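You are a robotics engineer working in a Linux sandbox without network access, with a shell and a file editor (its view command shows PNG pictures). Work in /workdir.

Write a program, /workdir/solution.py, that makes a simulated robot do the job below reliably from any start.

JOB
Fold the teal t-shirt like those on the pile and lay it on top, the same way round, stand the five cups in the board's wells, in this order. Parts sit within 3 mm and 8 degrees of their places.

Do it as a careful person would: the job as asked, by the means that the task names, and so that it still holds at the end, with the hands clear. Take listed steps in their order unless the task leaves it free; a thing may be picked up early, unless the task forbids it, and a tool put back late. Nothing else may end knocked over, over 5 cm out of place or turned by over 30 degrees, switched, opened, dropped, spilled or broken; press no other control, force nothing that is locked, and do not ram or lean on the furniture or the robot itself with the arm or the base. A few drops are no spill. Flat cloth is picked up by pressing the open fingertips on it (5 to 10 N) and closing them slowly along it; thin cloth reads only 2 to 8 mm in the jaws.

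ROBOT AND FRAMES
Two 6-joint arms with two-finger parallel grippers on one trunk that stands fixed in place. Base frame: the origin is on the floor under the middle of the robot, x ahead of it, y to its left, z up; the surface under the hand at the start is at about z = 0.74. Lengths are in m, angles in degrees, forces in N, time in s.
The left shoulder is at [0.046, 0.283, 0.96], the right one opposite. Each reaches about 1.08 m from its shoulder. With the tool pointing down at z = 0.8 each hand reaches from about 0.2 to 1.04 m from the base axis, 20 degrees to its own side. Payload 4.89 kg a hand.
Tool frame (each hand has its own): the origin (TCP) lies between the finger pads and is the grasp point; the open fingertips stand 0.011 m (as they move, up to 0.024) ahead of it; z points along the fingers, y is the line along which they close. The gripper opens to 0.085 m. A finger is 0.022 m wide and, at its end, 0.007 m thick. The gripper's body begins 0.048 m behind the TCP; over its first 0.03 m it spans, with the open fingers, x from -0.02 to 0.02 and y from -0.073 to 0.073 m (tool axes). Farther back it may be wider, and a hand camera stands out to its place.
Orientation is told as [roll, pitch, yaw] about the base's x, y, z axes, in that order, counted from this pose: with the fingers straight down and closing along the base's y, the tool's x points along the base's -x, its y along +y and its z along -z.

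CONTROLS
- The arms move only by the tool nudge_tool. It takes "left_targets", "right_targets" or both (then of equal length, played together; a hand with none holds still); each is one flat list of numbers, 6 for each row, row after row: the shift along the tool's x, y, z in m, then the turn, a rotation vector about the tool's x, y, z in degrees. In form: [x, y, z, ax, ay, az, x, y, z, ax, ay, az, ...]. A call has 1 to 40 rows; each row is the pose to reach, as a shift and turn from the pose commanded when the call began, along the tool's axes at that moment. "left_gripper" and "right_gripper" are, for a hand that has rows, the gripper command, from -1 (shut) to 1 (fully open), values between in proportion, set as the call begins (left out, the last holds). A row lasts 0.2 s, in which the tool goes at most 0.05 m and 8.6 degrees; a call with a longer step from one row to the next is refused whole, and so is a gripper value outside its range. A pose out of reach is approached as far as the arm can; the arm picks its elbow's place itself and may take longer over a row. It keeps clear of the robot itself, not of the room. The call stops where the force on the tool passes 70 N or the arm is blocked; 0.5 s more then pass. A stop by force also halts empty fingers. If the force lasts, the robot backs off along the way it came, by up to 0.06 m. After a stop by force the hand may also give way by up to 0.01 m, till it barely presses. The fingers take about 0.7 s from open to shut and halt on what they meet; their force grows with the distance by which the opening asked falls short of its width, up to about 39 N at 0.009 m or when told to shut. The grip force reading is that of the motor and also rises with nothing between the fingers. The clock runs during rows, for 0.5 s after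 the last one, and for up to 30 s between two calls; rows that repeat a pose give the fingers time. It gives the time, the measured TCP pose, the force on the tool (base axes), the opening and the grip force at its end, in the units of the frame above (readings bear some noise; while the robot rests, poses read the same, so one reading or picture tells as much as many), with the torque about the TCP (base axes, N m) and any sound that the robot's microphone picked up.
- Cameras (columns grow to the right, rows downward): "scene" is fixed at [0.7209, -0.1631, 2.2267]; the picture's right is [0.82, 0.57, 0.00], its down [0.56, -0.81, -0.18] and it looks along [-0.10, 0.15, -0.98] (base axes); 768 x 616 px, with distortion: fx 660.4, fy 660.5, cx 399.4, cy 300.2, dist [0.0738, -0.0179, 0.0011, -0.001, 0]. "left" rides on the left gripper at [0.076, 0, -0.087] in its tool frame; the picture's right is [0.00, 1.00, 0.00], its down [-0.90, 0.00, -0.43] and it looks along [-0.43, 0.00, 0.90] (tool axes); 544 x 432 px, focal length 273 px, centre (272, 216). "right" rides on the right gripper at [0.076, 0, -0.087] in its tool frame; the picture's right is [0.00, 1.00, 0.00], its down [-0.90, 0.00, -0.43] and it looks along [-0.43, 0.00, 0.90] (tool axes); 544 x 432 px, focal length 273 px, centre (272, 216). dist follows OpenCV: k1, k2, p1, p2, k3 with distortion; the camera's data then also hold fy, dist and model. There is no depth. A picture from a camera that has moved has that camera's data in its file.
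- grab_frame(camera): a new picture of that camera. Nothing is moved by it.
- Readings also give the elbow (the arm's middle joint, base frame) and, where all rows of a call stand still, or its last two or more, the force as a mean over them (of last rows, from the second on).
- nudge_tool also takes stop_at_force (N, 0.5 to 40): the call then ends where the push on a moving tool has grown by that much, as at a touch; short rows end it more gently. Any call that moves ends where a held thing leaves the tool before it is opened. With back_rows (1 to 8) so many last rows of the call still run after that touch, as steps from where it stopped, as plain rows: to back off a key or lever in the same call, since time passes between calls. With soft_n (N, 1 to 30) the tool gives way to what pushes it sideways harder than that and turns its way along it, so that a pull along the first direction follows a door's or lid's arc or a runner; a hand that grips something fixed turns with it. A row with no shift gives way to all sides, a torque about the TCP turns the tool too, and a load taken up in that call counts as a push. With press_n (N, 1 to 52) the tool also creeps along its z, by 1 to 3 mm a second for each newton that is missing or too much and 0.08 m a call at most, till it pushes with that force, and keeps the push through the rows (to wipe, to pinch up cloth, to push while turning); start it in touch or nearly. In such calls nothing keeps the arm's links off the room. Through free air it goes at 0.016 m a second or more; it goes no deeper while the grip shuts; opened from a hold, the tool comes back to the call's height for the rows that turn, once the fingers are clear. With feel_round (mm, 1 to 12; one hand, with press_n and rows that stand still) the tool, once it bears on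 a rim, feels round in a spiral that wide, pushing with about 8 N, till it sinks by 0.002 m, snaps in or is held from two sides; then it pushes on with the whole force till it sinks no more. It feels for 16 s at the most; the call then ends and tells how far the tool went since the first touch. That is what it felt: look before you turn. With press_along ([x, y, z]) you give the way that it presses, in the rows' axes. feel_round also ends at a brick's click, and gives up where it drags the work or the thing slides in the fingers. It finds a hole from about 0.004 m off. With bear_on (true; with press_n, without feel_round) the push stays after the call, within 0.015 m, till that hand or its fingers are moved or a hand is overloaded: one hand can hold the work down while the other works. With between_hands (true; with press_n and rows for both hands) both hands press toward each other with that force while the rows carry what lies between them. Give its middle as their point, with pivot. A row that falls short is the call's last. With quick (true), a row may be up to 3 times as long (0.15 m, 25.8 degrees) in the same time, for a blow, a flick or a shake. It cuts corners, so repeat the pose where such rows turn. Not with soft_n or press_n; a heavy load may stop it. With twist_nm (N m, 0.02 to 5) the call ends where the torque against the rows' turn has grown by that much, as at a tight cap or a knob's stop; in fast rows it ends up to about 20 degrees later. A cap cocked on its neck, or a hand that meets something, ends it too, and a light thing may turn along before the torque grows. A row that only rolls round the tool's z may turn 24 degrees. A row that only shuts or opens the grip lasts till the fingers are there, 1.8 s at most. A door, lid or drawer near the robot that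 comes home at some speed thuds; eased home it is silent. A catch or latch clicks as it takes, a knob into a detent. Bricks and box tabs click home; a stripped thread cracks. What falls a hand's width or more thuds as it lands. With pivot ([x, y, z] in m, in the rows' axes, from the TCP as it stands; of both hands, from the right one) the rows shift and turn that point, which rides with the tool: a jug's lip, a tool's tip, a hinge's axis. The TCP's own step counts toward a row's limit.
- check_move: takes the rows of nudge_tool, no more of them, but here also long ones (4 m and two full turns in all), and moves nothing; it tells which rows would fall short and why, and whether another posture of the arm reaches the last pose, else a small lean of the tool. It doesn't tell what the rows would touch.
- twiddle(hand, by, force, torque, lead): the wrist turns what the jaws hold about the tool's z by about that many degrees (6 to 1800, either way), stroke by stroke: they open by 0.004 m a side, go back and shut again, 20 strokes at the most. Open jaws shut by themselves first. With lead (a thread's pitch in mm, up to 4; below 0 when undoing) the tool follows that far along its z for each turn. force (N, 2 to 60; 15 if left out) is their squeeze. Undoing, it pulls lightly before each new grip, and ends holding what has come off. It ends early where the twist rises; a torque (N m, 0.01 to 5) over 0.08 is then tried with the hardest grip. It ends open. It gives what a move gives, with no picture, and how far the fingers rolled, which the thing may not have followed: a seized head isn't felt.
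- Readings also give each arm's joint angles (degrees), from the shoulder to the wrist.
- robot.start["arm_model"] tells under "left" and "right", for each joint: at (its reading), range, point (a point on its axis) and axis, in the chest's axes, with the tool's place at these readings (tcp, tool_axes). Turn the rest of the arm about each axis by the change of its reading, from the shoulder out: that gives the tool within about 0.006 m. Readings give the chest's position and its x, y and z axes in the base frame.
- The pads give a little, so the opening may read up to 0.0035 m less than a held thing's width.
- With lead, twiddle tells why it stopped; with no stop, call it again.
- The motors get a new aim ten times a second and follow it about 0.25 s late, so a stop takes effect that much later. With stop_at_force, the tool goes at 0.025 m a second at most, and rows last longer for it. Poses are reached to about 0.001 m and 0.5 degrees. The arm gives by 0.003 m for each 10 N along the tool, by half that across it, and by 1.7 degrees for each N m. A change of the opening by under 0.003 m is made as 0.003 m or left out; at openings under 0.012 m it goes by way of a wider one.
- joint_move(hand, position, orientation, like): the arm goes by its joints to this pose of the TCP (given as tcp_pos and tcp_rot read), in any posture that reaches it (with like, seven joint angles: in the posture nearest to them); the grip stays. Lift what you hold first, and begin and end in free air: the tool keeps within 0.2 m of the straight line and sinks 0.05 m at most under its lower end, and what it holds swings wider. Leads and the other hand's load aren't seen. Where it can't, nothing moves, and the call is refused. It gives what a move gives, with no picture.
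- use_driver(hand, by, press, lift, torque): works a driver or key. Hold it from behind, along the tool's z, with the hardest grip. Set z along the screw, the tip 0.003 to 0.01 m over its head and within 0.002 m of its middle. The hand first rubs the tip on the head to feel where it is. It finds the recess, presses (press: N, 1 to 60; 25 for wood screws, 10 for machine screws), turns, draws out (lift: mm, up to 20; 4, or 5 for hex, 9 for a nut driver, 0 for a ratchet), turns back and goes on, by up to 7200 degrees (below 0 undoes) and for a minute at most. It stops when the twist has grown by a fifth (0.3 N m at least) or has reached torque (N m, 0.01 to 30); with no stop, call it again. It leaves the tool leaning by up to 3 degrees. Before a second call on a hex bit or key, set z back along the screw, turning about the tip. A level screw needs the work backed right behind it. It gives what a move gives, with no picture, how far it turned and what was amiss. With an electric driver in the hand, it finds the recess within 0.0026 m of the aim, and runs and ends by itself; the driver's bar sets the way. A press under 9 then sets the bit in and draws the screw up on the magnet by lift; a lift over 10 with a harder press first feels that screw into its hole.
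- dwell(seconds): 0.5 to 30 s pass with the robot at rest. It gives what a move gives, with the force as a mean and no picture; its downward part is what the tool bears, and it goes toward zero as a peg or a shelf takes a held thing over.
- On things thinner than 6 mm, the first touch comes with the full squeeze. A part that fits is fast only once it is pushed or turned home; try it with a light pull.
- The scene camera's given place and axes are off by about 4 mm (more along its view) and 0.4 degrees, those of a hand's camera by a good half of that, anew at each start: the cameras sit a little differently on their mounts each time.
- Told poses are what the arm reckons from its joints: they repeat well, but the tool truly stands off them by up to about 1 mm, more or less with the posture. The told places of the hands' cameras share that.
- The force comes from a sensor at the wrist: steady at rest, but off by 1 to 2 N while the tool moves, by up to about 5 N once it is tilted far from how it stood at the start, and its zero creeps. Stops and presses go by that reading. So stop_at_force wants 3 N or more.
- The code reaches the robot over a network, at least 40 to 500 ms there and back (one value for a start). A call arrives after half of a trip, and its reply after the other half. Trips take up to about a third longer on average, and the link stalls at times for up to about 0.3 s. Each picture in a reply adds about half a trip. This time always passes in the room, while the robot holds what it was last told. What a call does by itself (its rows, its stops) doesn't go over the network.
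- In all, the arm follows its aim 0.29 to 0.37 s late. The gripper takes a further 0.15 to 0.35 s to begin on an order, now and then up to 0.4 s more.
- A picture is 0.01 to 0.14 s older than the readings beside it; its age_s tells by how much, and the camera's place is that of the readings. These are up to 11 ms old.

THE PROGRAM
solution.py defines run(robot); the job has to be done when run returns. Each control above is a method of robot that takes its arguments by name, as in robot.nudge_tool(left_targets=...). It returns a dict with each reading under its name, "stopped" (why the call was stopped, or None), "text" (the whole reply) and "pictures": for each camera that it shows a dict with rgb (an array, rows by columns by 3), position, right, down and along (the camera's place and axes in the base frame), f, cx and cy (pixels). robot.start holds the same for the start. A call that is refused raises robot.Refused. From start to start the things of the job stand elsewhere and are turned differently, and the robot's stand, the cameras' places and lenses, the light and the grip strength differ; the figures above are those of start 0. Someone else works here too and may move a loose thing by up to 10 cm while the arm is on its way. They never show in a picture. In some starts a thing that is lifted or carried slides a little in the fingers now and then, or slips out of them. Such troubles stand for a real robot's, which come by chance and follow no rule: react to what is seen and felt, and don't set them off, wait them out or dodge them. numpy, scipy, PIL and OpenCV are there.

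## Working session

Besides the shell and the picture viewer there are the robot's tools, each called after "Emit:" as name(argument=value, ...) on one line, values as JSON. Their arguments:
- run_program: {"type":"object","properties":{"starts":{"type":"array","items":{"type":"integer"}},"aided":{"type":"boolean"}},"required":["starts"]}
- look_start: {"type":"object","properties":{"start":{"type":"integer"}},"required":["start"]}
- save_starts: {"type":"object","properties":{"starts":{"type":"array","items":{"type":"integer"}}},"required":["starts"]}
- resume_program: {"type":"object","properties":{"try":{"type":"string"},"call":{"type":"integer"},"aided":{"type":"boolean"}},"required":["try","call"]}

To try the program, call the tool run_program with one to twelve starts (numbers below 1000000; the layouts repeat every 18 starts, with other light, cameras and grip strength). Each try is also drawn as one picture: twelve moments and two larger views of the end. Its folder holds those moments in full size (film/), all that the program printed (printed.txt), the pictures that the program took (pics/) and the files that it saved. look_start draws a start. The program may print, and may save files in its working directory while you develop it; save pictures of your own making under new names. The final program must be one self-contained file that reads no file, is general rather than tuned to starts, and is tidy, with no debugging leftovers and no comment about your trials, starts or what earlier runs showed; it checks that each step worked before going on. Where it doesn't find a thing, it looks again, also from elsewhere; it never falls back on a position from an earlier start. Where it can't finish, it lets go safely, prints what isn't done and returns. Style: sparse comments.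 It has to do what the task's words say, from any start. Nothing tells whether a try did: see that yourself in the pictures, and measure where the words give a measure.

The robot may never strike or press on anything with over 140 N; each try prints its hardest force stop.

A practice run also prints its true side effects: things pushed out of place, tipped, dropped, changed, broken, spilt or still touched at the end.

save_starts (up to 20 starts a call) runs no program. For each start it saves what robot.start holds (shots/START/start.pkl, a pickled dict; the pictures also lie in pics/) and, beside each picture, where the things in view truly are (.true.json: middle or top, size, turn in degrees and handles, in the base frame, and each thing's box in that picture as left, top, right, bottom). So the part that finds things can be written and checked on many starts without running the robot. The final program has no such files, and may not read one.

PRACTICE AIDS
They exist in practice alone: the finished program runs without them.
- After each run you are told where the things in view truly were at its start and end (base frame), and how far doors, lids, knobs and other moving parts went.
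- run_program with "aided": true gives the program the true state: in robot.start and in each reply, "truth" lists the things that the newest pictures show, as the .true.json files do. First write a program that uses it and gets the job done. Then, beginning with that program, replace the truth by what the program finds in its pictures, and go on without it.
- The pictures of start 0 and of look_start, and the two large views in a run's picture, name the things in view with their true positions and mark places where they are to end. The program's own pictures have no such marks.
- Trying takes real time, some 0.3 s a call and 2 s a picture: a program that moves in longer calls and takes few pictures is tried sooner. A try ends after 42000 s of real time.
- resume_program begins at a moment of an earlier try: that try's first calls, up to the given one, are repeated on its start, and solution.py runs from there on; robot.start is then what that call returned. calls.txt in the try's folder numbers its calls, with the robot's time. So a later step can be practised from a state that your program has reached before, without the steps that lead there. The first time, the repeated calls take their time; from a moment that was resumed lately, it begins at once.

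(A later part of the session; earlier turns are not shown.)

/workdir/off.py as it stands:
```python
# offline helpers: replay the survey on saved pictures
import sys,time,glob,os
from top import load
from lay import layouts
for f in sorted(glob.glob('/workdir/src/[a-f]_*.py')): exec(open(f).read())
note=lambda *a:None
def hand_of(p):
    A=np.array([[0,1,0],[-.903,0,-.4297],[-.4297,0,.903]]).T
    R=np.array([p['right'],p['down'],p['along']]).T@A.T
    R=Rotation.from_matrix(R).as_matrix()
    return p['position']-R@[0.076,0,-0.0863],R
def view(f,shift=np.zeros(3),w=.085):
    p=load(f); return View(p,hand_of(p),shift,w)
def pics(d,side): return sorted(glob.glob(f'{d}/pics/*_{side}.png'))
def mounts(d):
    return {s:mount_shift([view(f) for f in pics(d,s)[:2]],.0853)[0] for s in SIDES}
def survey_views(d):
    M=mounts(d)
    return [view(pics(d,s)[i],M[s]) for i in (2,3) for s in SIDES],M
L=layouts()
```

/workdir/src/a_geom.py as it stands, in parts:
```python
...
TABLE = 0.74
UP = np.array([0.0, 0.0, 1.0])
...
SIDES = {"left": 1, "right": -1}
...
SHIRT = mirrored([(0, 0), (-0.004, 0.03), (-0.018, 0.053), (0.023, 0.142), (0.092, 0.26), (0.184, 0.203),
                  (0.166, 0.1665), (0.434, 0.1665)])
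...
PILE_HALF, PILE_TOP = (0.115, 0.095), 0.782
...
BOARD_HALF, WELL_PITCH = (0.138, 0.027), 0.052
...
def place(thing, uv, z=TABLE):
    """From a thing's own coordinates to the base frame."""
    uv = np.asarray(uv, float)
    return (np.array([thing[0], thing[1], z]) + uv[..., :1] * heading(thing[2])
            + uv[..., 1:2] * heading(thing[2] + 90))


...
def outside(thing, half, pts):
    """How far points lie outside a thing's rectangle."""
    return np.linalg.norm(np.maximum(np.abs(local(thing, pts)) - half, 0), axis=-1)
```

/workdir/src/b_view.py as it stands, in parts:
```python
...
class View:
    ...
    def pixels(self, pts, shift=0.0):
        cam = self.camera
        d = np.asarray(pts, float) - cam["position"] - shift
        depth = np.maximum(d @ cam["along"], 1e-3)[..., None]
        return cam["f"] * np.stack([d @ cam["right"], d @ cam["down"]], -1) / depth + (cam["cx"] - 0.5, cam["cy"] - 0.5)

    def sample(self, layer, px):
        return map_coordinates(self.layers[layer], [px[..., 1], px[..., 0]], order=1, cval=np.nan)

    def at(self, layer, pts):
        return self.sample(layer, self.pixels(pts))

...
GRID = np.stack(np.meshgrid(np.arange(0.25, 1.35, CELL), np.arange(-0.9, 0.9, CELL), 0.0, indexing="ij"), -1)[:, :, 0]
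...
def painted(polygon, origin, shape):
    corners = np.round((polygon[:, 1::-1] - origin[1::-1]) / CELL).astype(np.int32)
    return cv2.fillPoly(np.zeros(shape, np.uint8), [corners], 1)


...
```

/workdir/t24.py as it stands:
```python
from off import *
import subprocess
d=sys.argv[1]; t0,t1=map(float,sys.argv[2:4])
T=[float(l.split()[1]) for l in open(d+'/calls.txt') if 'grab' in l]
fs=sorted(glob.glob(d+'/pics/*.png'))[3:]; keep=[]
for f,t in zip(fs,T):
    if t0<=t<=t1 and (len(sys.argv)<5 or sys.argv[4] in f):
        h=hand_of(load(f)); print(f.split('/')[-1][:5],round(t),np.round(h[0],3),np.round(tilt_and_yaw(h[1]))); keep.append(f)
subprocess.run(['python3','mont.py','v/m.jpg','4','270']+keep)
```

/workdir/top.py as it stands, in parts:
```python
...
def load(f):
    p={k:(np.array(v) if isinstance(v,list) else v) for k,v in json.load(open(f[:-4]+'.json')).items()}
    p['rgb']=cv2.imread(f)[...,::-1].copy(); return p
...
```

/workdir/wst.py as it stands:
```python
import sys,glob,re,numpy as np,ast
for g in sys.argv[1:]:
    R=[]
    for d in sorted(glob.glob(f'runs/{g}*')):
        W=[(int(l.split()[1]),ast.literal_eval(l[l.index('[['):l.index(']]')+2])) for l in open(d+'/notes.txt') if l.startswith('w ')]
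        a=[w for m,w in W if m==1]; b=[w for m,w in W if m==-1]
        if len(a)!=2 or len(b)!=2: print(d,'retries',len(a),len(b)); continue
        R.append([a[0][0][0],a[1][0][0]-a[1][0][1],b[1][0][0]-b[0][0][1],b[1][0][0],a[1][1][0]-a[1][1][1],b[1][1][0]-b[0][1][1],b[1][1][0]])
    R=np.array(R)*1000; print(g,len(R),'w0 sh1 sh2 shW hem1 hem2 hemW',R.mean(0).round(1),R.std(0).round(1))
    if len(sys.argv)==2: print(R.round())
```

Emit:
run_program(starts=[1044,1045,1047,1048,1049,1051,1055,1057,1060,1061], aided=true)

```text
start 1044: the program ran to its end; ended at 182 s after 116 calls; force stops 0; side effects: none; picture: runs/052_start1044/film.png
truly, at the start (base frame, m): teal t-shirt middle [0.734, 0.05, 0.742], its own corners (two of the hem, then the upper outer ends) [[0.966, 0.216, 0.742], [0.965, -0.117, 0.742], [0.619, -0.203, 0.743], [0.619, 0.302, 0.743]], the middle of its top edge [0.531, 0.05, 0.742], 100% lying open; prize board middle [0.689, 0.433, 0.75], turned -73.0 degrees; prize cup middle [0.635, -0.308, 0.771], turned -105.0 degrees; prize cup middle [0.553, -0.217, 0.771], turned 48.0 degrees; prize cup middle [0.674, -0.387, 0.771], turned 13.0 degrees; prize cup middle [0.52, -0.391, 0.771], turned -89.0 degrees; prize cup middle [0.644, -0.486, 0.771], turned -74.0 degrees; folded teal t-shirt middle [0.87, -0.241, 0.771], turned -78.0 degrees; folded teal t-shirt middle [0.866, -0.248, 0.75], turned -80.0 degrees
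truly, at the end (base frame, m): teal t-shirt middle [0.858, -0.244, 0.797], its own corners (two of the hem, then the upper outer ends) [[0.934, -0.207, 0.793], [0.922, -0.249, 0.8], [0.939, -0.284, 0.81], [0.918, -0.196, 0.804]], the middle of its top edge [0.962, -0.201, 0.783], 29% lying open; prize board middle [0.689, 0.433, 0.75], turned -73.0 degrees; prize cup middle [0.635, -0.308, 0.771], turned -105.0 degrees; prize cup middle [0.553, -0.217, 0.771], turned 48.0 degrees; prize cup middle [0.654, -0.407, 0.771], turned 8.0 degrees; prize cup middle [0.52, -0.391, 0.771], turned -89.0 degrees; prize cup middle [0.644, -0.486, 0.771], turned -74.0 degrees; folded teal t-shirt middle [0.87, -0.241, 0.771], turned -78.0 degrees; folded teal t-shirt middle [0.866, -0.248, 0.75], turned -80.0 degrees
0.82

start 1045: the program ran to its end; ended at 188 s after 120 calls; force stops 0; side effects: none; picture: runs/052_start1045/film.png
truly, at the start (base frame, m): teal t-shirt middle [0.684, 0.0, 0.742], its own corners (two of the hem, then the upper outer ends) [[0.915, 0.167, 0.742], [0.915, -0.166, 0.742], [0.569, -0.252, 0.743], [0.569, 0.252, 0.743]], the middle of its top edge [0.481, 0.0, 0.742], 100% lying open; prize board middle [0.714, 0.391, 0.75], turned -142.0 degrees; prize cup middle [0.494, -0.275, 0.771], turned -140.0 degrees; prize cup middle [0.628, -0.385, 0.771], turned 145.0 degrees; prize cup middle [0.54, -0.357, 0.771], turned -99.0 degrees; prize cup middle [0.583, -0.543, 0.771], turned -109.0 degrees; prize cup middle [0.547, -0.48, 0.771], turned -103.0 degrees; folded teal t-shirt middle [0.807, -0.363, 0.771], turned -77.0 degrees; folded teal t-shirt middle [0.803, -0.37, 0.75], turned -79.0 degrees
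truly, at the end (base frame, m): teal t-shirt middle [0.794, -0.357, 0.795], its own corners (two of the hem, then the upper outer ends) [[0.855, -0.285, 0.798], [0.877, -0.361, 0.792], [0.862, -0.384, 0.813], [0.866, -0.345, 0.802]], the middle of its top edge [0.897, -0.328, 0.783], 28% lying open; prize board middle [0.714, 0.391, 0.75], turned -142.0 degrees; prize cup middle [0.494, -0.275, 0.771], turned -140.0 degrees; prize cup middle [0.628, -0.385, 0.771], turned 145.0 degrees; prize cup middle [0.54, -0.357, 0.771], turned -99.0 degrees; prize cup middle [0.583, -0.543, 0.771], turned -109.0 degrees; prize cup middle [0.547, -0.48, 0.771], turned -103.0 degrees; folded teal t-shirt middle [0.803, -0.352, 0.771], turned -75.0 degrees; folded teal t-shirt middle [0.799, -0.357, 0.75], turned -78.0 degrees
0.818

start 1047: the program ran to its end; ended at 177 s after 103 calls; force stops 0; side effects: none; picture: runs/052_start1047/film.png
truly, at the start (base frame, m): teal t-shirt middle [0.734, 0.05, 0.742], its own corners (two of the hem, then the upper outer ends) [[0.966, 0.216, 0.742], [0.965, -0.117, 0.742], [0.619, -0.203, 0.743], [0.619, 0.302, 0.743]], the middle of its top edge [0.531, 0.05, 0.742], 100% lying open; prize board middle [0.67, 0.46, 0.75], turned -150.0 degrees; prize cup middle [0.523, -0.281, 0.771], turned -171.0 degrees; prize cup middle [0.642, -0.251, 0.771], turned -22.0 degrees; prize cup middle [0.58, -0.388, 0.771], turned 98.0 degrees; prize cup middle [0.588, -0.26, 0.771], turned -173.0 degrees; prize cup middle [0.615, -0.503, 0.771], turned 32.0 degrees; folded teal t-shirt middle [0.817, -0.274, 0.771], turned -89.0 degrees; folded teal t-shirt middle [0.812, -0.28, 0.75], turned -92.0 degrees
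truly, at the end (base frame, m): teal t-shirt middle [0.807, -0.277, 0.795], its own corners (two of the hem, then the upper outer ends) [[0.881, -0.25, 0.795], [0.857, -0.335, 0.799], [0.841, -0.304, 0.794], [0.875, -0.286, 0.797]], the middle of its top edge [0.92, -0.272, 0.783], 30% lying open; prize board middle [0.67, 0.46, 0.75], turned -150.0 degrees; prize cup middle [0.523, -0.281, 0.771], turned -171.0 degrees; prize cup middle [0.642, -0.251, 0.771], turned -22.0 degrees; prize cup middle [0.58, -0.388, 0.771], turned 98.0 degrees; prize cup middle [0.588, -0.26, 0.771], turned -173.0 degrees; prize cup middle [0.615, -0.503, 0.771], turned 32.0 degrees; folded teal t-shirt middle [0.817, -0.274, 0.771], turned -89.0 degrees; folded teal t-shirt middle [0.812, -0.28, 0.75], turned -92.0 degrees
0.818

start 1048: the program ran to its end; ended at 193 s after 116 calls; force stops 0; side effects: none; picture: runs/052_start1048/film.png
truly, at the start (base frame, m): teal t-shirt middle [0.684, 0.15, 0.742], its own corners (two of the hem, then the upper outer ends) [[0.916, 0.316, 0.742], [0.915, -0.017, 0.742], [0.569, -0.103, 0.743], [0.569, 0.402, 0.743]], the middle of its top edge [0.481, 0.15, 0.742], 100% lying open; prize board middle [0.753, 0.46, 0.75], turned -82.0 degrees; prize cup middle [0.516, -0.112, 0.771], turned -128.0 degrees; prize cup middle [0.579, -0.151, 0.771], turned -104.0 degrees; prize cup middle [0.476, -0.253, 0.771], turned 55.0 degrees; prize cup middle [0.527, -0.358, 0.771], turned -125.0 degrees; prize cup middle [0.468, -0.182, 0.771], turned 82.0 degrees; folded teal t-shirt middle [0.803, -0.157, 0.771], turned -90.0 degrees; folded teal t-shirt middle [0.797, -0.163, 0.75], turned -93.0 degrees
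truly, at the end (base frame, m): teal t-shirt middle [0.786, -0.154, 0.794], its own corners (two of the hem, then the upper outer ends) [[0.864, -0.151, 0.8], [0.857, -0.217, 0.797], [0.839, -0.148, 0.788], [0.844, -0.086, 0.805]], the middle of its top edge [0.892, -0.137, 0.783], 29% lying open; prize board middle [0.753, 0.46, 0.75], turned -82.0 degrees; prize cup middle [0.516, -0.112, 0.771], turned -128.0 degrees; prize cup middle [0.579, -0.151, 0.771], turned -104.0 degrees; prize cup middle [0.476, -0.253, 0.771], turned 55.0 degrees; prize cup middle [0.527, -0.358, 0.771], turned -125.0 degrees; prize cup middle [0.468, -0.182, 0.771], turned 82.0 degrees; folded teal t-shirt middle [0.803, -0.157, 0.771], turned -90.0 degrees; folded teal t-shirt middle [0.797, -0.163, 0.75], turned -93.0 degrees
[45s 219w] MISSED [0.0] [7.7]
0.817

start 1049: the program ran to its end; ended at 162 s after 106 calls; force stops 0; side effects: none; picture: runs/052_start1049/film.png
truly, at the start (base frame, m): teal t-shirt middle [0.684, 0.05, 0.742], its own corners (two of the hem, then the upper outer ends) [[0.916, 0.216, 0.742], [0.915, -0.117, 0.742], [0.569, -0.203, 0.743], [0.569, 0.302, 0.743]], the middle of its top edge [0.481, 0.05, 0.742], 100% lying open; prize board middle [0.749, 0.432, 0.75], turned -172.0 degrees; prize cup middle [0.672, -0.459, 0.771], turned -148.0 degrees; prize cup middle [0.494, -0.184, 0.771], turned -74.0 degrees; prize cup middle [0.643, -0.239, 0.771], turned 59.0 degrees; prize cup middle [0.578, -0.373, 0.771], turned -13.0 degrees; prize cup middle [0.55, -0.438, 0.771], turned 40.0 degrees; folded teal t-shirt middle [0.822, -0.303, 0.771], turned -98.0 degrees; folded teal t-shirt middle [0.815, -0.308, 0.75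], turned -100.0 degrees
truly, at the end (base frame, m): teal t-shirt middle [0.802, -0.302, 0.795], its own corners (two of the hem, then the upper outer ends) [[0.895, -0.285, 0.793], [0.88, -0.354, 0.787], [0.819, -0.333, 0.807], [0.87, -0.307, 0.805]], the middle of its top edge [0.908, -0.317, 0.783], 27% lying open; prize board middle [0.749, 0.432, 0.75], turned -172.0 degrees; prize cup middle [0.672, -0.459, 0.771], turned -148.0 degrees; prize cup middle [0.494, -0.184, 0.771], turned -74.0 degrees; prize cup middle [0.643, -0.239, 0.771], turned 59.0 degrees; prize cup middle [0.578, -0.373, 0.771], turned -13.0 degrees; prize cup middle [0.55, -0.438, 0.771], turned 40.0 degrees; folded teal t-shirt middle [0.822, -0.303, 0.771], turned -98.0 degrees; folded teal t-shirt middle [0.815, -0.308, 0.75], turned -100.0 degrees
0.818

start 1051: the program ran to its end; ended at 273 s after 156 calls; force stops 0; side effects: none; picture: runs/052_start1051/film.png
truly, at the start (base frame, m): teal t-shirt middle [0.834, 0.1, 0.742], its own corners (two of the hem, then the upper outer ends) [[1.066, 0.266, 0.742], [1.065, -0.067, 0.742], [0.719, -0.153, 0.743], [0.719, 0.352, 0.743]], the middle of its top edge [0.631, 0.1, 0.742], 100% lying open; prize board middle [0.853, 0.529, 0.75], turned 69.0 degrees; prize cup middle [0.701, -0.217, 0.771], turned -168.0 degrees; prize cup middle [0.623, -0.328, 0.771], turned -61.0 degrees; prize cup middle [0.726, -0.307, 0.771], turned -147.0 degrees; prize cup middle [0.68, -0.151, 0.771], turned 133.0 degrees; prize cup middle [0.646, -0.216, 0.771], turned -173.0 degrees; folded teal t-shirt middle [0.928, -0.238, 0.771], turned -89.0 degrees; folded teal t-shirt middle [0.923, -0.244, 0.75],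 turned -91.0 degrees
truly, at the end (base frame, m): teal t-shirt middle [0.905, -0.235, 0.795], its own corners (two of the hem, then the upper outer ends) [[0.992, -0.226, 0.793], [0.98, -0.268, 0.789], [0.953, -0.225, 0.801], [0.944, -0.168, 0.81]], the middle of its top edge [1.012, -0.216, 0.783], 28% lying open; prize board middle [0.853, 0.529, 0.75], turned 69.0 degrees; prize cup middle [0.701, -0.217, 0.771], turned -168.0 degrees; prize cup middle [0.623, -0.328, 0.771], turned -61.0 degrees; prize cup middle [0.744, -0.421, 0.771], turned -147.0 degrees; prize cup middle [0.685, -0.375, 0.771], turned 133.0 degrees; prize cup middle [0.646, -0.216, 0.771], turned -173.0 degrees; folded teal t-shirt middle [0.928, -0.233, 0.771], turned -87.0 degrees; folded teal t-shirt middle [0.923, -0.233, 0.75], turned -88.0 degrees
[27s 33w] high carry
0.818

start 1055: the program ran to its end; ended at 211 s after 128 calls; force stops 0; side effects: none; picture: runs/052_start1055/film.png
truly, at the start (base frame, m): teal t-shirt middle [0.784, 0.15, 0.742], its own corners (two of the hem, then the upper outer ends) [[1.016, 0.316, 0.742], [1.015, -0.017, 0.742], [0.669, -0.103, 0.743], [0.669, 0.402, 0.743]], the middle of its top edge [0.581, 0.15, 0.742], 100% lying open; prize board middle [0.865, 0.461, 0.75], turned -93.0 degrees; prize cup middle [0.612, -0.347, 0.771], turned 14.0 degrees; prize cup middle [0.659, -0.251, 0.771], turned 86.0 degrees; prize cup middle [0.623, -0.085, 0.771], turned -12.0 degrees; prize cup middle [0.671, -0.383, 0.771], turned -135.0 degrees; prize cup middle [0.568, -0.124, 0.771], turned -5.0 degrees; folded teal t-shirt middle [0.823, -0.224, 0.771], turned -90.0 degrees; folded teal t-shirt middle [0.818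, -0.23, 0.75], turned -93.0 degrees
truly, at the end (base frame, m): teal t-shirt middle [0.811, -0.224, 0.796], its own corners (two of the hem, then the upper outer ends) [[0.878, -0.185, 0.8], [0.895, -0.225, 0.798], [0.893, -0.259, 0.808], [0.864, -0.191, 0.81]], the middle of its top edge [0.916, -0.22, 0.783], 28% lying open; prize board middle [0.865, 0.461, 0.75], turned -93.0 degrees; prize cup middle [0.612, -0.347, 0.771], turned 14.0 degrees; prize cup middle [0.659, -0.251, 0.771], turned 86.0 degrees; prize cup middle [0.624, -0.18, 0.771], turned -12.0 degrees; prize cup middle [0.671, -0.383, 0.771], turned -135.0 degrees; prize cup middle [0.568, -0.124, 0.771], turned -5.0 degrees; folded teal t-shirt middle [0.823, -0.224, 0.771], turned -90.0 degrees; folded teal t-shirt middle [0.818, -0.23, 0.75], turned -93.0 degrees
0.82

start 1057: the program ran to its end; ended at 192 s after 119 calls; force stops 0; side effects: none; picture: runs/052_start1057/film.png
truly, at the start (base frame, m): teal t-shirt middle [0.734, 0.1, 0.742], its own corners (two of the hem, then the upper outer ends) [[0.966, 0.266, 0.742], [0.965, -0.067, 0.742], [0.619, -0.153, 0.743], [0.619, 0.352, 0.743]], the middle of its top edge [0.531, 0.1, 0.742], 100% lying open; prize board middle [0.792, 0.492, 0.75], turned -137.0 degrees; prize cup middle [0.549, -0.14, 0.771], turned 135.0 degrees; prize cup middle [0.624, -0.285, 0.771], turned -11.0 degrees; prize cup middle [0.563, -0.453, 0.771], turned 107.0 degrees; prize cup middle [0.513, -0.382, 0.771], turned -13.0 degrees; prize cup middle [0.531, -0.299, 0.771], turned -127.0 degrees; folded teal t-shirt middle [0.806, -0.279, 0.771], turned -64.0 degrees; folded teal t-shirt middle [0.803, -0.287, 0.75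], turned -67.0 degrees
truly, at the end (base frame, m): teal t-shirt middle [0.791, -0.282, 0.797], its own corners (two of the hem, then the upper outer ends) [[0.842, -0.208, 0.789], [0.873, -0.245, 0.8], [0.852, -0.27, 0.814], [0.804, -0.258, 0.814]], the middle of its top edge [0.888, -0.249, 0.791], 27% lying open; prize board middle [0.792, 0.492, 0.75], turned -137.0 degrees; prize cup middle [0.549, -0.14, 0.771], turned 135.0 degrees; prize cup middle [0.624, -0.345, 0.771], turned -11.0 degrees; prize cup middle [0.563, -0.453, 0.771], turned 107.0 degrees; prize cup middle [0.513, -0.382, 0.771], turned -13.0 degrees; prize cup middle [0.531, -0.299, 0.771], turned -127.0 degrees; folded teal t-shirt middle [0.806, -0.279, 0.771], turned -64.0 degrees; folded teal t-shirt middle [0.803, -0.287, 0.75], turned -67.0 degrees
0.825

start 1060: the program ran to its end; ended at 158 s after 104 calls; force stops 0; side effects: none; picture: runs/052_start1060/film.png
truly, at the start (base frame, m): teal t-shirt middle [0.734, 0.0, 0.742], its own corners (two of the hem, then the upper outer ends) [[0.966, 0.166, 0.742], [0.965, -0.167, 0.742], [0.619, -0.253, 0.743], [0.619, 0.252, 0.743]], the middle of its top edge [0.531, 0.0, 0.742], 100% lying open; prize board middle [0.732, 0.436, 0.75], turned 20.0 degrees; prize cup middle [0.708, -0.485, 0.771], turned -41.0 degrees; prize cup middle [0.52, -0.38, 0.771], turned 165.0 degrees; prize cup middle [0.525, -0.31, 0.771], turned 110.0 degrees; prize cup middle [0.574, -0.416, 0.771], turned 143.0 degrees; prize cup middle [0.654, -0.303, 0.771], turned 30.0 degrees; folded teal t-shirt middle [0.847, -0.281, 0.771], turned -86.0 degrees; folded teal t-shirt middle [0.842, -0.288, 0.75], turned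 -88.0 degrees
truly, at the end (base frame, m): teal t-shirt middle [0.832, -0.282, 0.795], its own corners (two of the hem, then the upper outer ends) [[0.902, -0.245, 0.791], [0.889, -0.311, 0.799], [0.909, -0.304, 0.804], [0.885, -0.287, 0.793]], the middle of its top edge [0.943, -0.282, 0.783], 29% lying open; prize board middle [0.732, 0.436, 0.75], turned 20.0 degrees; prize cup middle [0.708, -0.485, 0.771], turned -41.0 degrees; prize cup middle [0.52, -0.38, 0.771], turned 165.0 degrees; prize cup middle [0.525, -0.31, 0.771], turned 110.0 degrees; prize cup middle [0.574, -0.416, 0.771], turned 143.0 degrees; prize cup middle [0.654, -0.303, 0.771], turned 30.0 degrees; folded teal t-shirt middle [0.847, -0.281, 0.771], turned -86.0 degrees; folded teal t-shirt middle [0.842, -0.288, 0.75], turned -88.0 degrees
0.818

start 1061: the program ran to its end; ended at 86 s after 66 calls; force stops 1, the hardest at 84 N; side effects: none; picture: runs/052_start1061/film.png
truly, at the start (base frame, m): teal t-shirt middle [0.679, -0.026, 0.742], its own corners (two of the hem, then the upper outer ends) [[0.911, 0.139, 0.742], [0.91, -0.194, 0.742], [0.563, -0.278, 0.743], [0.565, 0.227, 0.743]], the middle of its top edge [0.476, -0.025, 0.742], 100% lying open; prize board middle [0.585, 0.278, 0.75], turned -83.0 degrees; prize cup middle [0.613, -0.532, 0.771], turned 125.0 degrees; prize cup middle [0.616, -0.341, 0.771], turned 124.0 degrees; prize cup middle [0.515, -0.282, 0.771], turned -70.0 degrees; prize cup middle [0.482, -0.542, 0.771], turned -41.0 degrees; prize cup middle [0.507, -0.446, 0.771], turned -126.0 degrees; folded teal t-shirt middle [0.81, -0.391, 0.771], turned -81.0 degrees; folded teal t-shirt middle [0.805, -0.398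, 0.75], turned -84.0 degrees
truly, at the end (base frame, m): teal t-shirt middle [0.677, -0.022, 0.743], its own corners (two of the hem, then the upper outer ends) [[0.912, 0.143, 0.742], [0.903, -0.19, 0.742], [0.558, -0.266, 0.742], [0.578, 0.094, 0.754]], the middle of its top edge [0.476, -0.012, 0.742], 99% lying open; prize board middle [0.585, 0.278, 0.75], turned -83.0 degrees; prize cup middle [0.613, -0.532, 0.771], turned 125.0 degrees; prize cup middle [0.616, -0.341, 0.771], turned 124.0 degrees; prize cup middle [0.515, -0.282, 0.771], turned -70.0 degrees; prize cup middle [0.507, -0.446, 0.771], turned -126.0 degrees; folded teal t-shirt middle [0.81, -0.391, 0.771], turned -81.0 degrees; folded teal t-shirt middle [0.805, -0.398, 0.75], turned -84.0 degrees
[44s 197w] MISSED [0.0] [3.9]
[58s 207w] MISSED [0.0] [6.4]
[73s 218w] MISSED [0.0] [8.0]
[78s 222w] TROUBLE the shirt's sides are not folded in
0.766
```

```bash
cd /workdir; cp -r runs/052_start1061 keep/p/; python3 wst.py 052; awk '{printf "%s:%s%s ", $1,$2,substr($4,1,1)}' runs/052_start1061/calls.txt; echo; grep -v "nudge_tool$\|grab_frame$" runs/052_start1061/calls.txt; cat runs/052_start1061/notes.txt; python3 rep6.py $(ls -d runs/052_* | head -9); cp v/m.jpg v/m2.jpg; python3 endv.py $(ls -d runs/052_* | head -9); python3 t24.py runs/052_start1061 8 80
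```

```text
runs/052_start1061 retries 0 0
052 9 w0 sh1 sh2 shW hem1 hem2 hemW [325.6  -9.2  -3.9 162.7  -6.8  -2.7 168.4] [9.3 8.7 5.1 3.7 8.1 8.2 6.9]
[[314. -23.   5. 167. -15.  -1. 170.]
 [324.  -8.  -6. 162. -10.  -2. 170.]
 [340.  -5.  -2. 166.  -3.   8. 180.]
 [318. -23.   1. 162. -21.  13. 178.]
 [340.  -1. -11. 157.  -1. -16. 156.]
 [320.  -5.  -4. 164.  -4.  -5. 167.]
 [316. -16. -10. 158.  -8.  -9. 163.]
 [332.  -3.  -8. 160.   9.  -6. 166.]
 [326.   1.   0. 168.  -8.  -6. 166.]]
1:1.8n 2:1.9g 3:2.7g 4:4.7n 5:4.8g 6:5.0g 7:6.6n 8:6.7g 9:6.8g 10:11.9n 11:12.0g 12:13.2n 13:13.3g 14:16.0n 15:17.4n 16:17.5g 17:18.7n 18:19.6n 19:25.3n 20:28.1n 21:29.6n 22:31.1n 23:32.5n 24:34.2n 25:34.3g 26:35.5n 27:35.6g 28:38.2n 29:39.6n 30:39.6g 31:40.9n 32:41.8n 33:43.1n 34:44.3n 35:45.4n 36:46.8n 37:48.9n 38:49.0g 39:51.6n 40:52.9n 41:53.0g 42:54.4n 43:55.3n 44:56.6n 45:58.4n 46:60.2n 47:61.5n 48:63.8n 49:63.9g 50:66.4n 51:67.7n 52:67.8g 53:69.0n 54:69.9n 55:71.3n 56:73.0n 57:74.1n 58:75.6n 59:77.8n 60:77.8g 61:80.0n 62:82.3n 63:82.4g 64:84.7n 65:85.8n 66:85.9g 
f [ 0.476 -0.026 -0.179] 0.748
f [ 0.477 -0.013 -1.166] 0.766
MISSED [0.0] [3.9]
f [ 0.476 -0.013 -1.116] 0.766
MISSED [0.0] [6.4]
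f [ 0.477 -0.011 -1.159] 0.766
MISSED [0.0] [8.0]
f [ 0.476 -0.01  -1.182] 0.766
TROUBLE the shirt's sides are not folded in
013_l 12 [ 0.6   -0.026  1.219] [ 0. -4. -0.]
015_l 13 [ 0.59  -0.025  1.224] [-0.  2. -0.]
019_l 18 [0.584 0.207 0.841] [-0. -0. -0.]
030_l 34 [ 0.597 -0.027  1.219] [-0. -4. -0.]
032_l 36 [ 0.589 -0.027  1.223] [ 0.  2. -0.]
036_r 40 [ 0.437 -0.404  0.841] [ 0. -0. -1.]
045_l 49 [ 0.623 -0.017  1.222] [ 0. -1. -1.]
049_r 53 [ 0.442 -0.394  0.841] [-0. -0. -1.]
059_l 64 [ 0.624 -0.016  1.221] [ 0. -1. -1.]
062_r 68 [ 0.441 -0.393  0.841] [-0. -0. -1.]
072_l 78 [ 0.627 -0.013  1.223] [ 0. -1. -1.]
```

View /workdir/v/m.jpg

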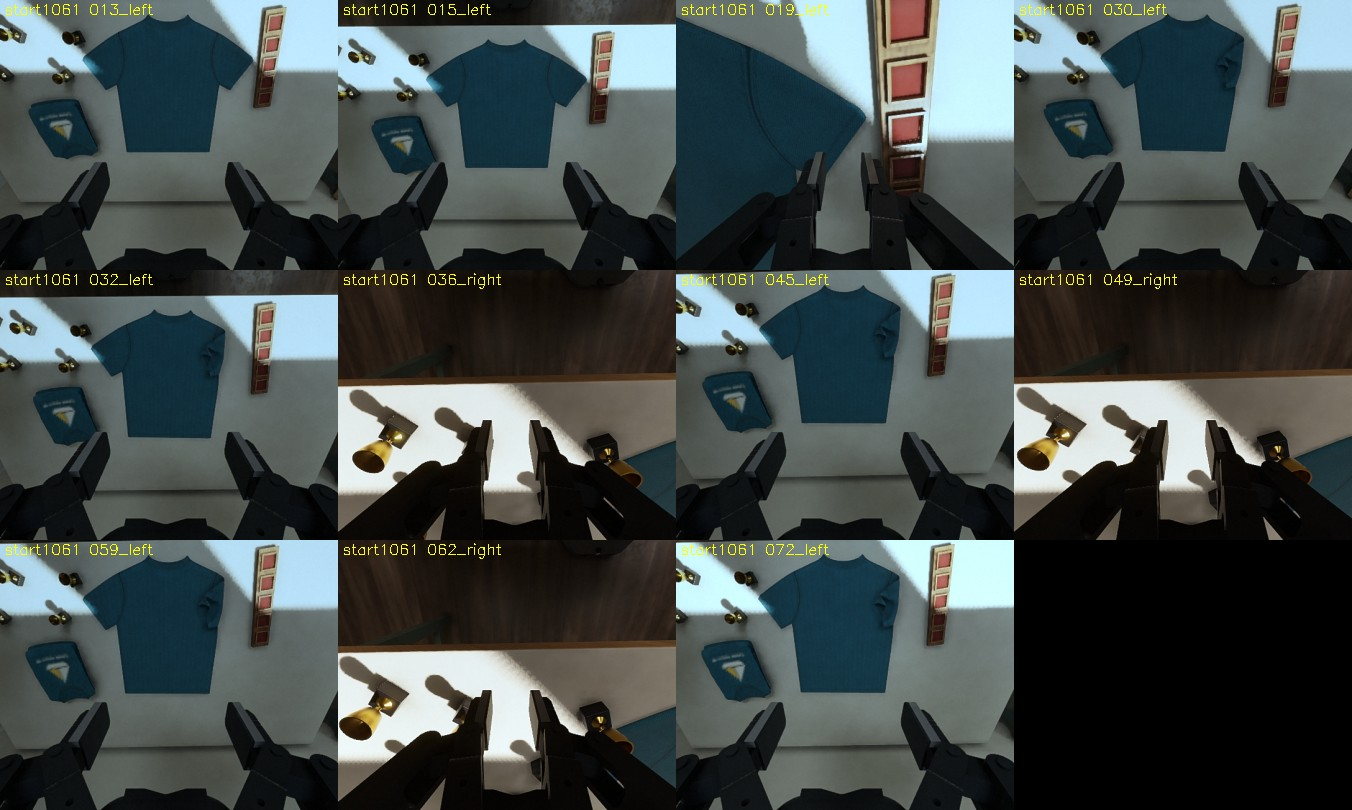

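View /workdir/v/m2.jpg

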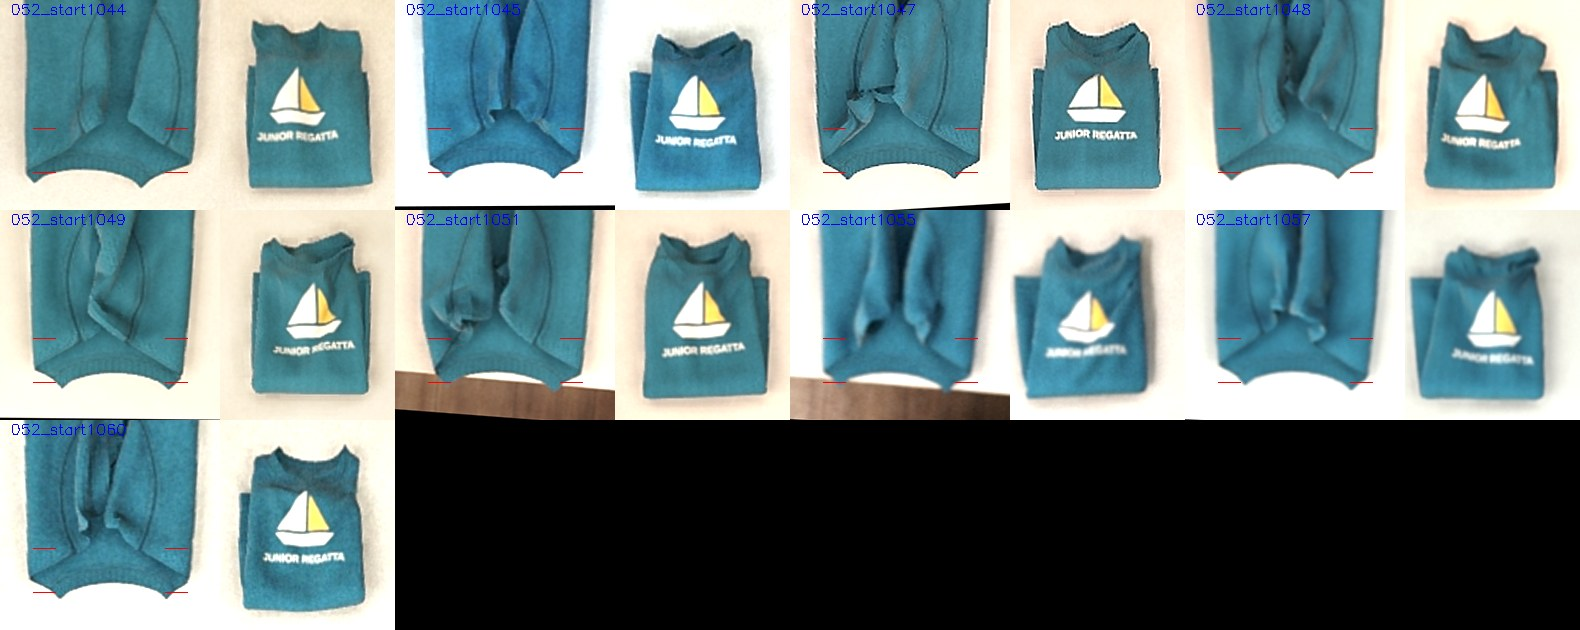

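View /workdir/v/end.jpg

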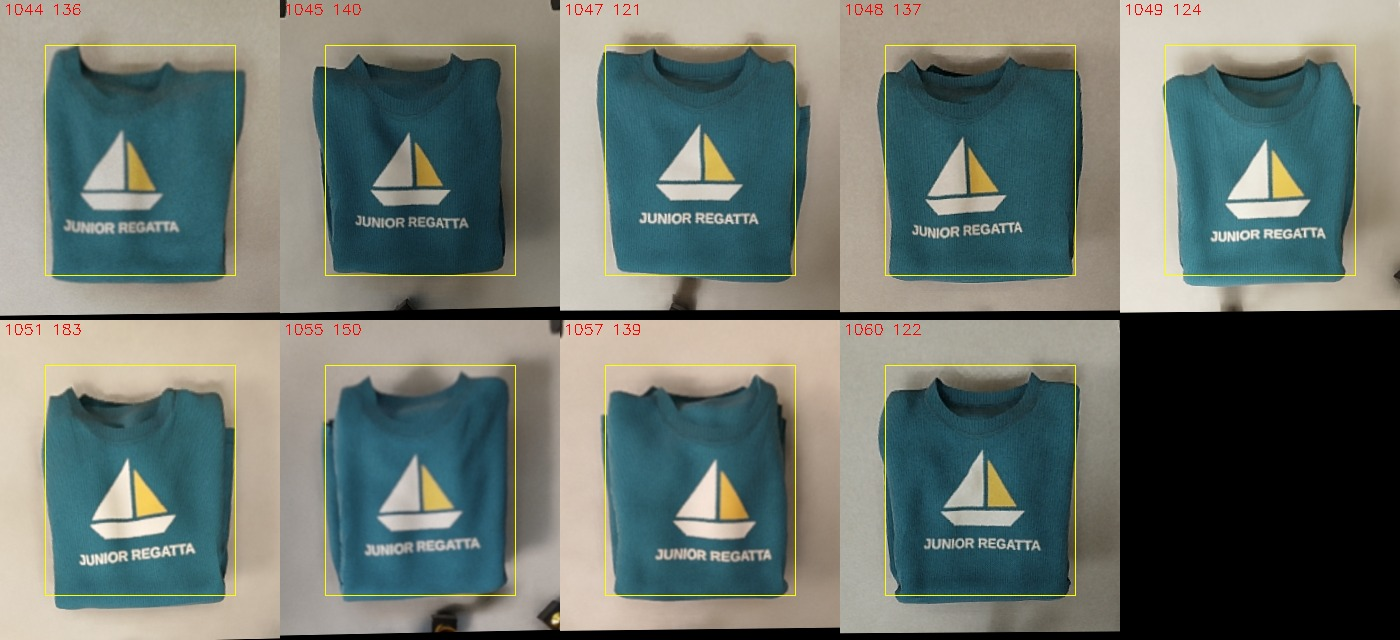

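```bash
cd /workdir; python3 - <<'E'
import cv2,numpy as np
im=cv2.imread('runs/052_start1061/pics/032_left.png')[...,::-1]
k=544/338
for n,(x,y) in dict(sun=(40,45),sun2=(300,60),sun3=(75,75),shade=(250,140),shade2=(150,33),shirt=(170,110),sunshirt=(101,84),pile=(60,140)).items():
    p=im[int(y*k)-1:int(y*k)+2,int(x*k)-1:int(x*k)+2].reshape(-1,3).mean(0); r,g,b=np.log(p+8); print(n,p.round(),round((g+b)/2-r,2))
E
cat > t36.py <<'E'
from off import *
# raw teal measure of table (shade / sun) and shirt in start pictures, by the true shirt outline
import json
R=[]
for d in sorted(glob.glob('shots/*'))+sorted(glob.glob('keep/cal/*'))+sorted(glob.glob('runs/049*'))+sorted(glob.glob('runs/052*')):
    n=int(d.split('start')[-1].split('/')[-1]); l=L[n%18]; fr=(*l['neck'][:2],0); pile=(*l['pile'][:2],l['pile_az']); board=(*l['board'][:2],l['board_az'])
    G=GRID.reshape(-1,3)+TABLE*UP
    poly=place(fr,SHIRT)[:,:2].astype(np.float32)
    m=painted(place(fr,SHIRT),GRID[0,0],GRID.shape[:2])
    ins=cv2.erode(m,np.ones((7,7))).ravel()>0
    out=(cv2.dilate(m,np.ones((9,9))).ravel()==0)&(G[:,0]>fr[0]-.03)&(G[:,0]<fr[0]+.45)&(abs(G[:,1]-fr[1])<.5)&(outside(pile,PILE_HALF,G)>.06)&(outside(board,BOARD_HALF,G)>.03)
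    for c,_ in l['cups']: out&=np.linalg.norm(G[:,:2]-c[:2],axis=1)>.06
    for s in SIDES:
        for f in pics(d,s)[:4]:
            v=view(f); p=load(f); rgb=cv2.GaussianBlur(p['rgb'].astype(np.float32),(0,0),.7)
            def col(P):
                px=v.pixels(P); ok=np.isfinite(v.sample('teal',px)); px=np.round(px[ok]).astype(int); return rgb[px[:,1],px[:,0]]
            a,b=col(G[ins]),col(G[out])
            if len(b)>200: R.append((f,a,b))
import pickle; pickle.dump(R,open('/tmp/cols.pkl','wb')); print(len(R))
E
python3 t36.py; python3 - <<'E'
import pickle,numpy as np
R=pickle.load(open('/tmp/cols.pkl','rb'))
def t(c): r,g,b=np.log(c+8).T; return (g+b)/2-r
S=[(f,np.percentile(t(a),[1,50]) if len(a)>100 else np.array([9,9]),np.percentile(t(b),[10,50,99]),b[np.argsort(t(b))[int(.99*len(b))]], a[np.argsort(t(a))[int(.01*len(a))]] if len(a)>100 else 0) for f,a,b in R]
print('bluest tables')
for s in sorted(S,key=lambda s:-s[2][2])[:22]: print(s[0],s[1].round(2),s[2].round(2),s[3].round())
print('palest shirts')
for s in sorted(S,key=lambda s:s[1][0])[:40:2]: print(s[0],s[1].round(2),s[2].round(2),s[4].round())
E
```

```text
sun [176. 215. 237.] 0.24
sun2 [182. 224. 248.] 0.25
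sun3 [178. 219. 241.] 0.24
shade [ 97. 109. 105.] 0.09
shade2 [102. 116. 117.] 0.12
shirt [16. 47. 60.] 0.96
sunshirt [26. 65. 79.] 0.84
pile [102. 114. 111.] 0.1
536
bluest tables
runs/052_start1061/pics/009_left.png [0.85 0.95] [0.09 0.11 0.25] [182. 224. 250.]
runs/052_start1061/pics/005_left.png [0.77 0.88] [0.09 0.11 0.25] [181. 222. 248.]
runs/052_start1061/pics/000_left.png [0.78 0.89] [0.04 0.09 0.24] [173. 212. 235.]
runs/052_start1061/pics/002_left.png [0.76 0.86] [0.08 0.11 0.21] [203. 250. 255.]
keep/cal/041_start322/pics/005_left.png [0.72 0.81] [0.03 0.04 0.08] [162. 178. 174.]
shots/16/pics/000_right.png [0.6  0.74] [0.02 0.05 0.07] [172. 194. 177.]
keep/cal/041_start322/pics/002_left.png [0.73 0.82] [0.03 0.04 0.07] [149. 163. 158.]
keep/cal/041_start322/pics/000_left.png [0.62 0.78] [-0.01  0.04  0.07] [147. 160. 155.]
keep/cal/041_start322/pics/009_left.png [0.81 0.87] [-0.01  0.03  0.06] [156. 170. 163.]
runs/052_start1061/pics/006_right.png [0.53 0.63] [-0.14 -0.1   0.04] [233. 243. 244.]
runs/052_start1045/pics/000_left.png [0.65 0.8 ] [-0.02  0.01  0.04] [172. 178. 181.]
runs/052_start1045/pics/005_left.png [0.69 0.8 ] [-0.01  0.01  0.04] [159. 166. 167.]
runs/052_start1045/pics/002_left.png [0.68 0.8 ] [-0.01  0.01  0.04] [171. 177. 180.]
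runs/052_start1061/pics/003_right.png [0.53 0.63] [-0.15 -0.11  0.04] [221. 231. 230.]
runs/052_start1045/pics/009_left.png [0.76 0.84] [-0.02  0.    0.04] [158. 164. 166.]
shots/9007/pics/000_right.png [0.56 0.68] [0.02 0.02 0.04] [187. 194. 196.]
runs/052_start1057/pics/002_left.png [0.65 0.74] [-0.04 -0.    0.02] [204. 210. 208.]
runs/052_start1061/pics/000_right.png [0.43 0.54] [-0.18 -0.02  0.02] [226. 233. 230.]
runs/052_start1057/pics/005_left.png [0.65 0.74] [-0.04 -0.01  0.02] [222. 229. 226.]
runs/052_start1057/pics/000_left.png [0.63 0.73] [-0.05  0.01  0.02] [203. 210. 207.]
shots/4/pics/000_right.png [0.56 0.69] [-0.03 -0.01  0.02] [205. 210. 209.]
keep/cal/041_start323/pics/005_left.png [0.31 0.59] [-0.15 -0.13  0.01] [246. 249. 248.]
palest shirts
keep/cal/042_start353/pics/007_right.png [0.13 0.46] [-0.13 -0.09 -0.01] [192. 221. 218.]
keep/cal/042_start353/pics/000_left.png [0.13 0.47] [-0.2  -0.14 -0.02] [196. 229. 221.]
keep/cal/042_start353/pics/002_left.png [0.16 0.55] [-0.18 -0.16 -0.02] [191. 228. 220.]
shots/9025/pics/000_left.png [0.16 0.27] [-0.41 -0.38 -0.34] [61. 76. 69.]
keep/cal/041_start323/pics/003_right.png [0.18 0.53] [-0.19 -0.18 -0.02] [190. 233. 226.]
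shots/9026/pics/000_left.png [0.19 0.29] [-0.42 -0.33 -0.28] [ 85. 109. 100.]
keep/cal/041_start323/pics/010_right.png [0.2  0.53] [-0.19 -0.    0.  ] [203. 253. 248.]
keep/cal/041_start323/pics/000_left.png [0.22 0.58] [-0.16 -0.13  0.  ] [182. 228. 227.]
shots/9029/pics/000_right.png [0.27 0.51] [-0.25 -0.17 -0.02] [113. 150. 149.]
runs/049_start1022/pics/006_right.png [0.27 0.57] [-0.14 -0.13 -0.07] [142. 188. 187.]
shots/9029/pics/000_left.png [0.3  0.57] [-0.19 -0.13 -0.01] [119. 164. 164.]
keep/cal/041_start323/pics/005_left.png [0.31 0.59] [-0.15 -0.13  0.01] [148. 204. 206.]
shots/0/pics/000_right.png [0.32 0.62] [-0.14 -0.12 -0.01] [143. 197. 203.]
runs/049_start1022/pics/010_right.png [0.32 0.64] [-0.17 -0.13 -0.02] [122. 171. 173.]
shots/9020/pics/000_left.png [0.32 0.53] [-0.12 -0.09 -0.05] [46. 68. 64.]
shots/9030/pics/000_right.png [0.33 0.42] [-0.12 -0.11 -0.07] [111. 154. 159.]
keep/cal/042_start358/pics/002_left.png [0.33 0.59] [-0.15 -0.13 -0.02] [115. 165. 161.]
keep/cal/040_start318/pics/000_left.png [0.33 0.44] [-0.18 -0.16 -0.13] [65. 95. 94.]
keep/cal/041_start323/pics/009_left.png [0.34 0.64] [-0.16 -0.14  0.  ] [153. 217. 217.]
shots/9028/pics/000_left.png [0.34 0.45] [-0.2  -0.16 -0.12] [ 75. 108. 108.]
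```

```bash
cd /workdir && cat > t37.py <<'E'
from off import *
def raw(p):
    r,g,b=np.log(cv2.GaussianBlur(p['rgb'].astype(np.float32),(0,0),.7)+8).transpose(2,0,1); return r,(g+b)/2-r
REG=GRID[70:150:2,80:280:2]+TABLE*UP
def cast(d,s):
    v=[]
    for f in pics(d,s)[:2]:
        w=view(f); w.layers['t']=np.where(np.isfinite(w.layers['teal']),raw(load(f))[1],np.nan); v.append(w.at('t',REG))
    return np.nanpercentile(v,25)
cells=[]
for d,s,k in [('runs/042_start353','left',3),('runs/041_start323','left',3),('runs/041_start335','left',4),('runs/049_start1022','left',4),('shots/9029','left',0),('shots/9025','left',0),('shots/9026','left',0),('runs/052_start1061','left',5)]:
    c=cast(d,s); p=load(pics(d,s)[k]); r,t=raw(p); print(d,round(c,2))
    old=np.clip(t/.4,0,1); new=np.clip((t-max(c+.1,-.08))/np.interp(np.exp(r),(140,200),(.4,.2)),0,1)
    f=lambda m: cv2.applyColorMap((255*m).astype(np.uint8),cv2.COLORMAP_JET)
    cells.append(cv2.resize(np.hstack([p['rgb'][...,::-1],f(old),f(new)]),None,fx=.5,fy=.5,interpolation=cv2.INTER_AREA))
cv2.imwrite('v/m.jpg',np.vstack([np.hstack(cells[i:i+2]) for i in range(0,8,2)]))
E
python3 t37.py
```

```text
runs/042_start353 -0.15
runs/041_start323 -0.15
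runs/041_start335 -0.17
runs/049_start1022 -0.15
shots/9029 -0.14
shots/9025 -0.38
shots/9026 -0.36
runs/052_start1061 0.07
```

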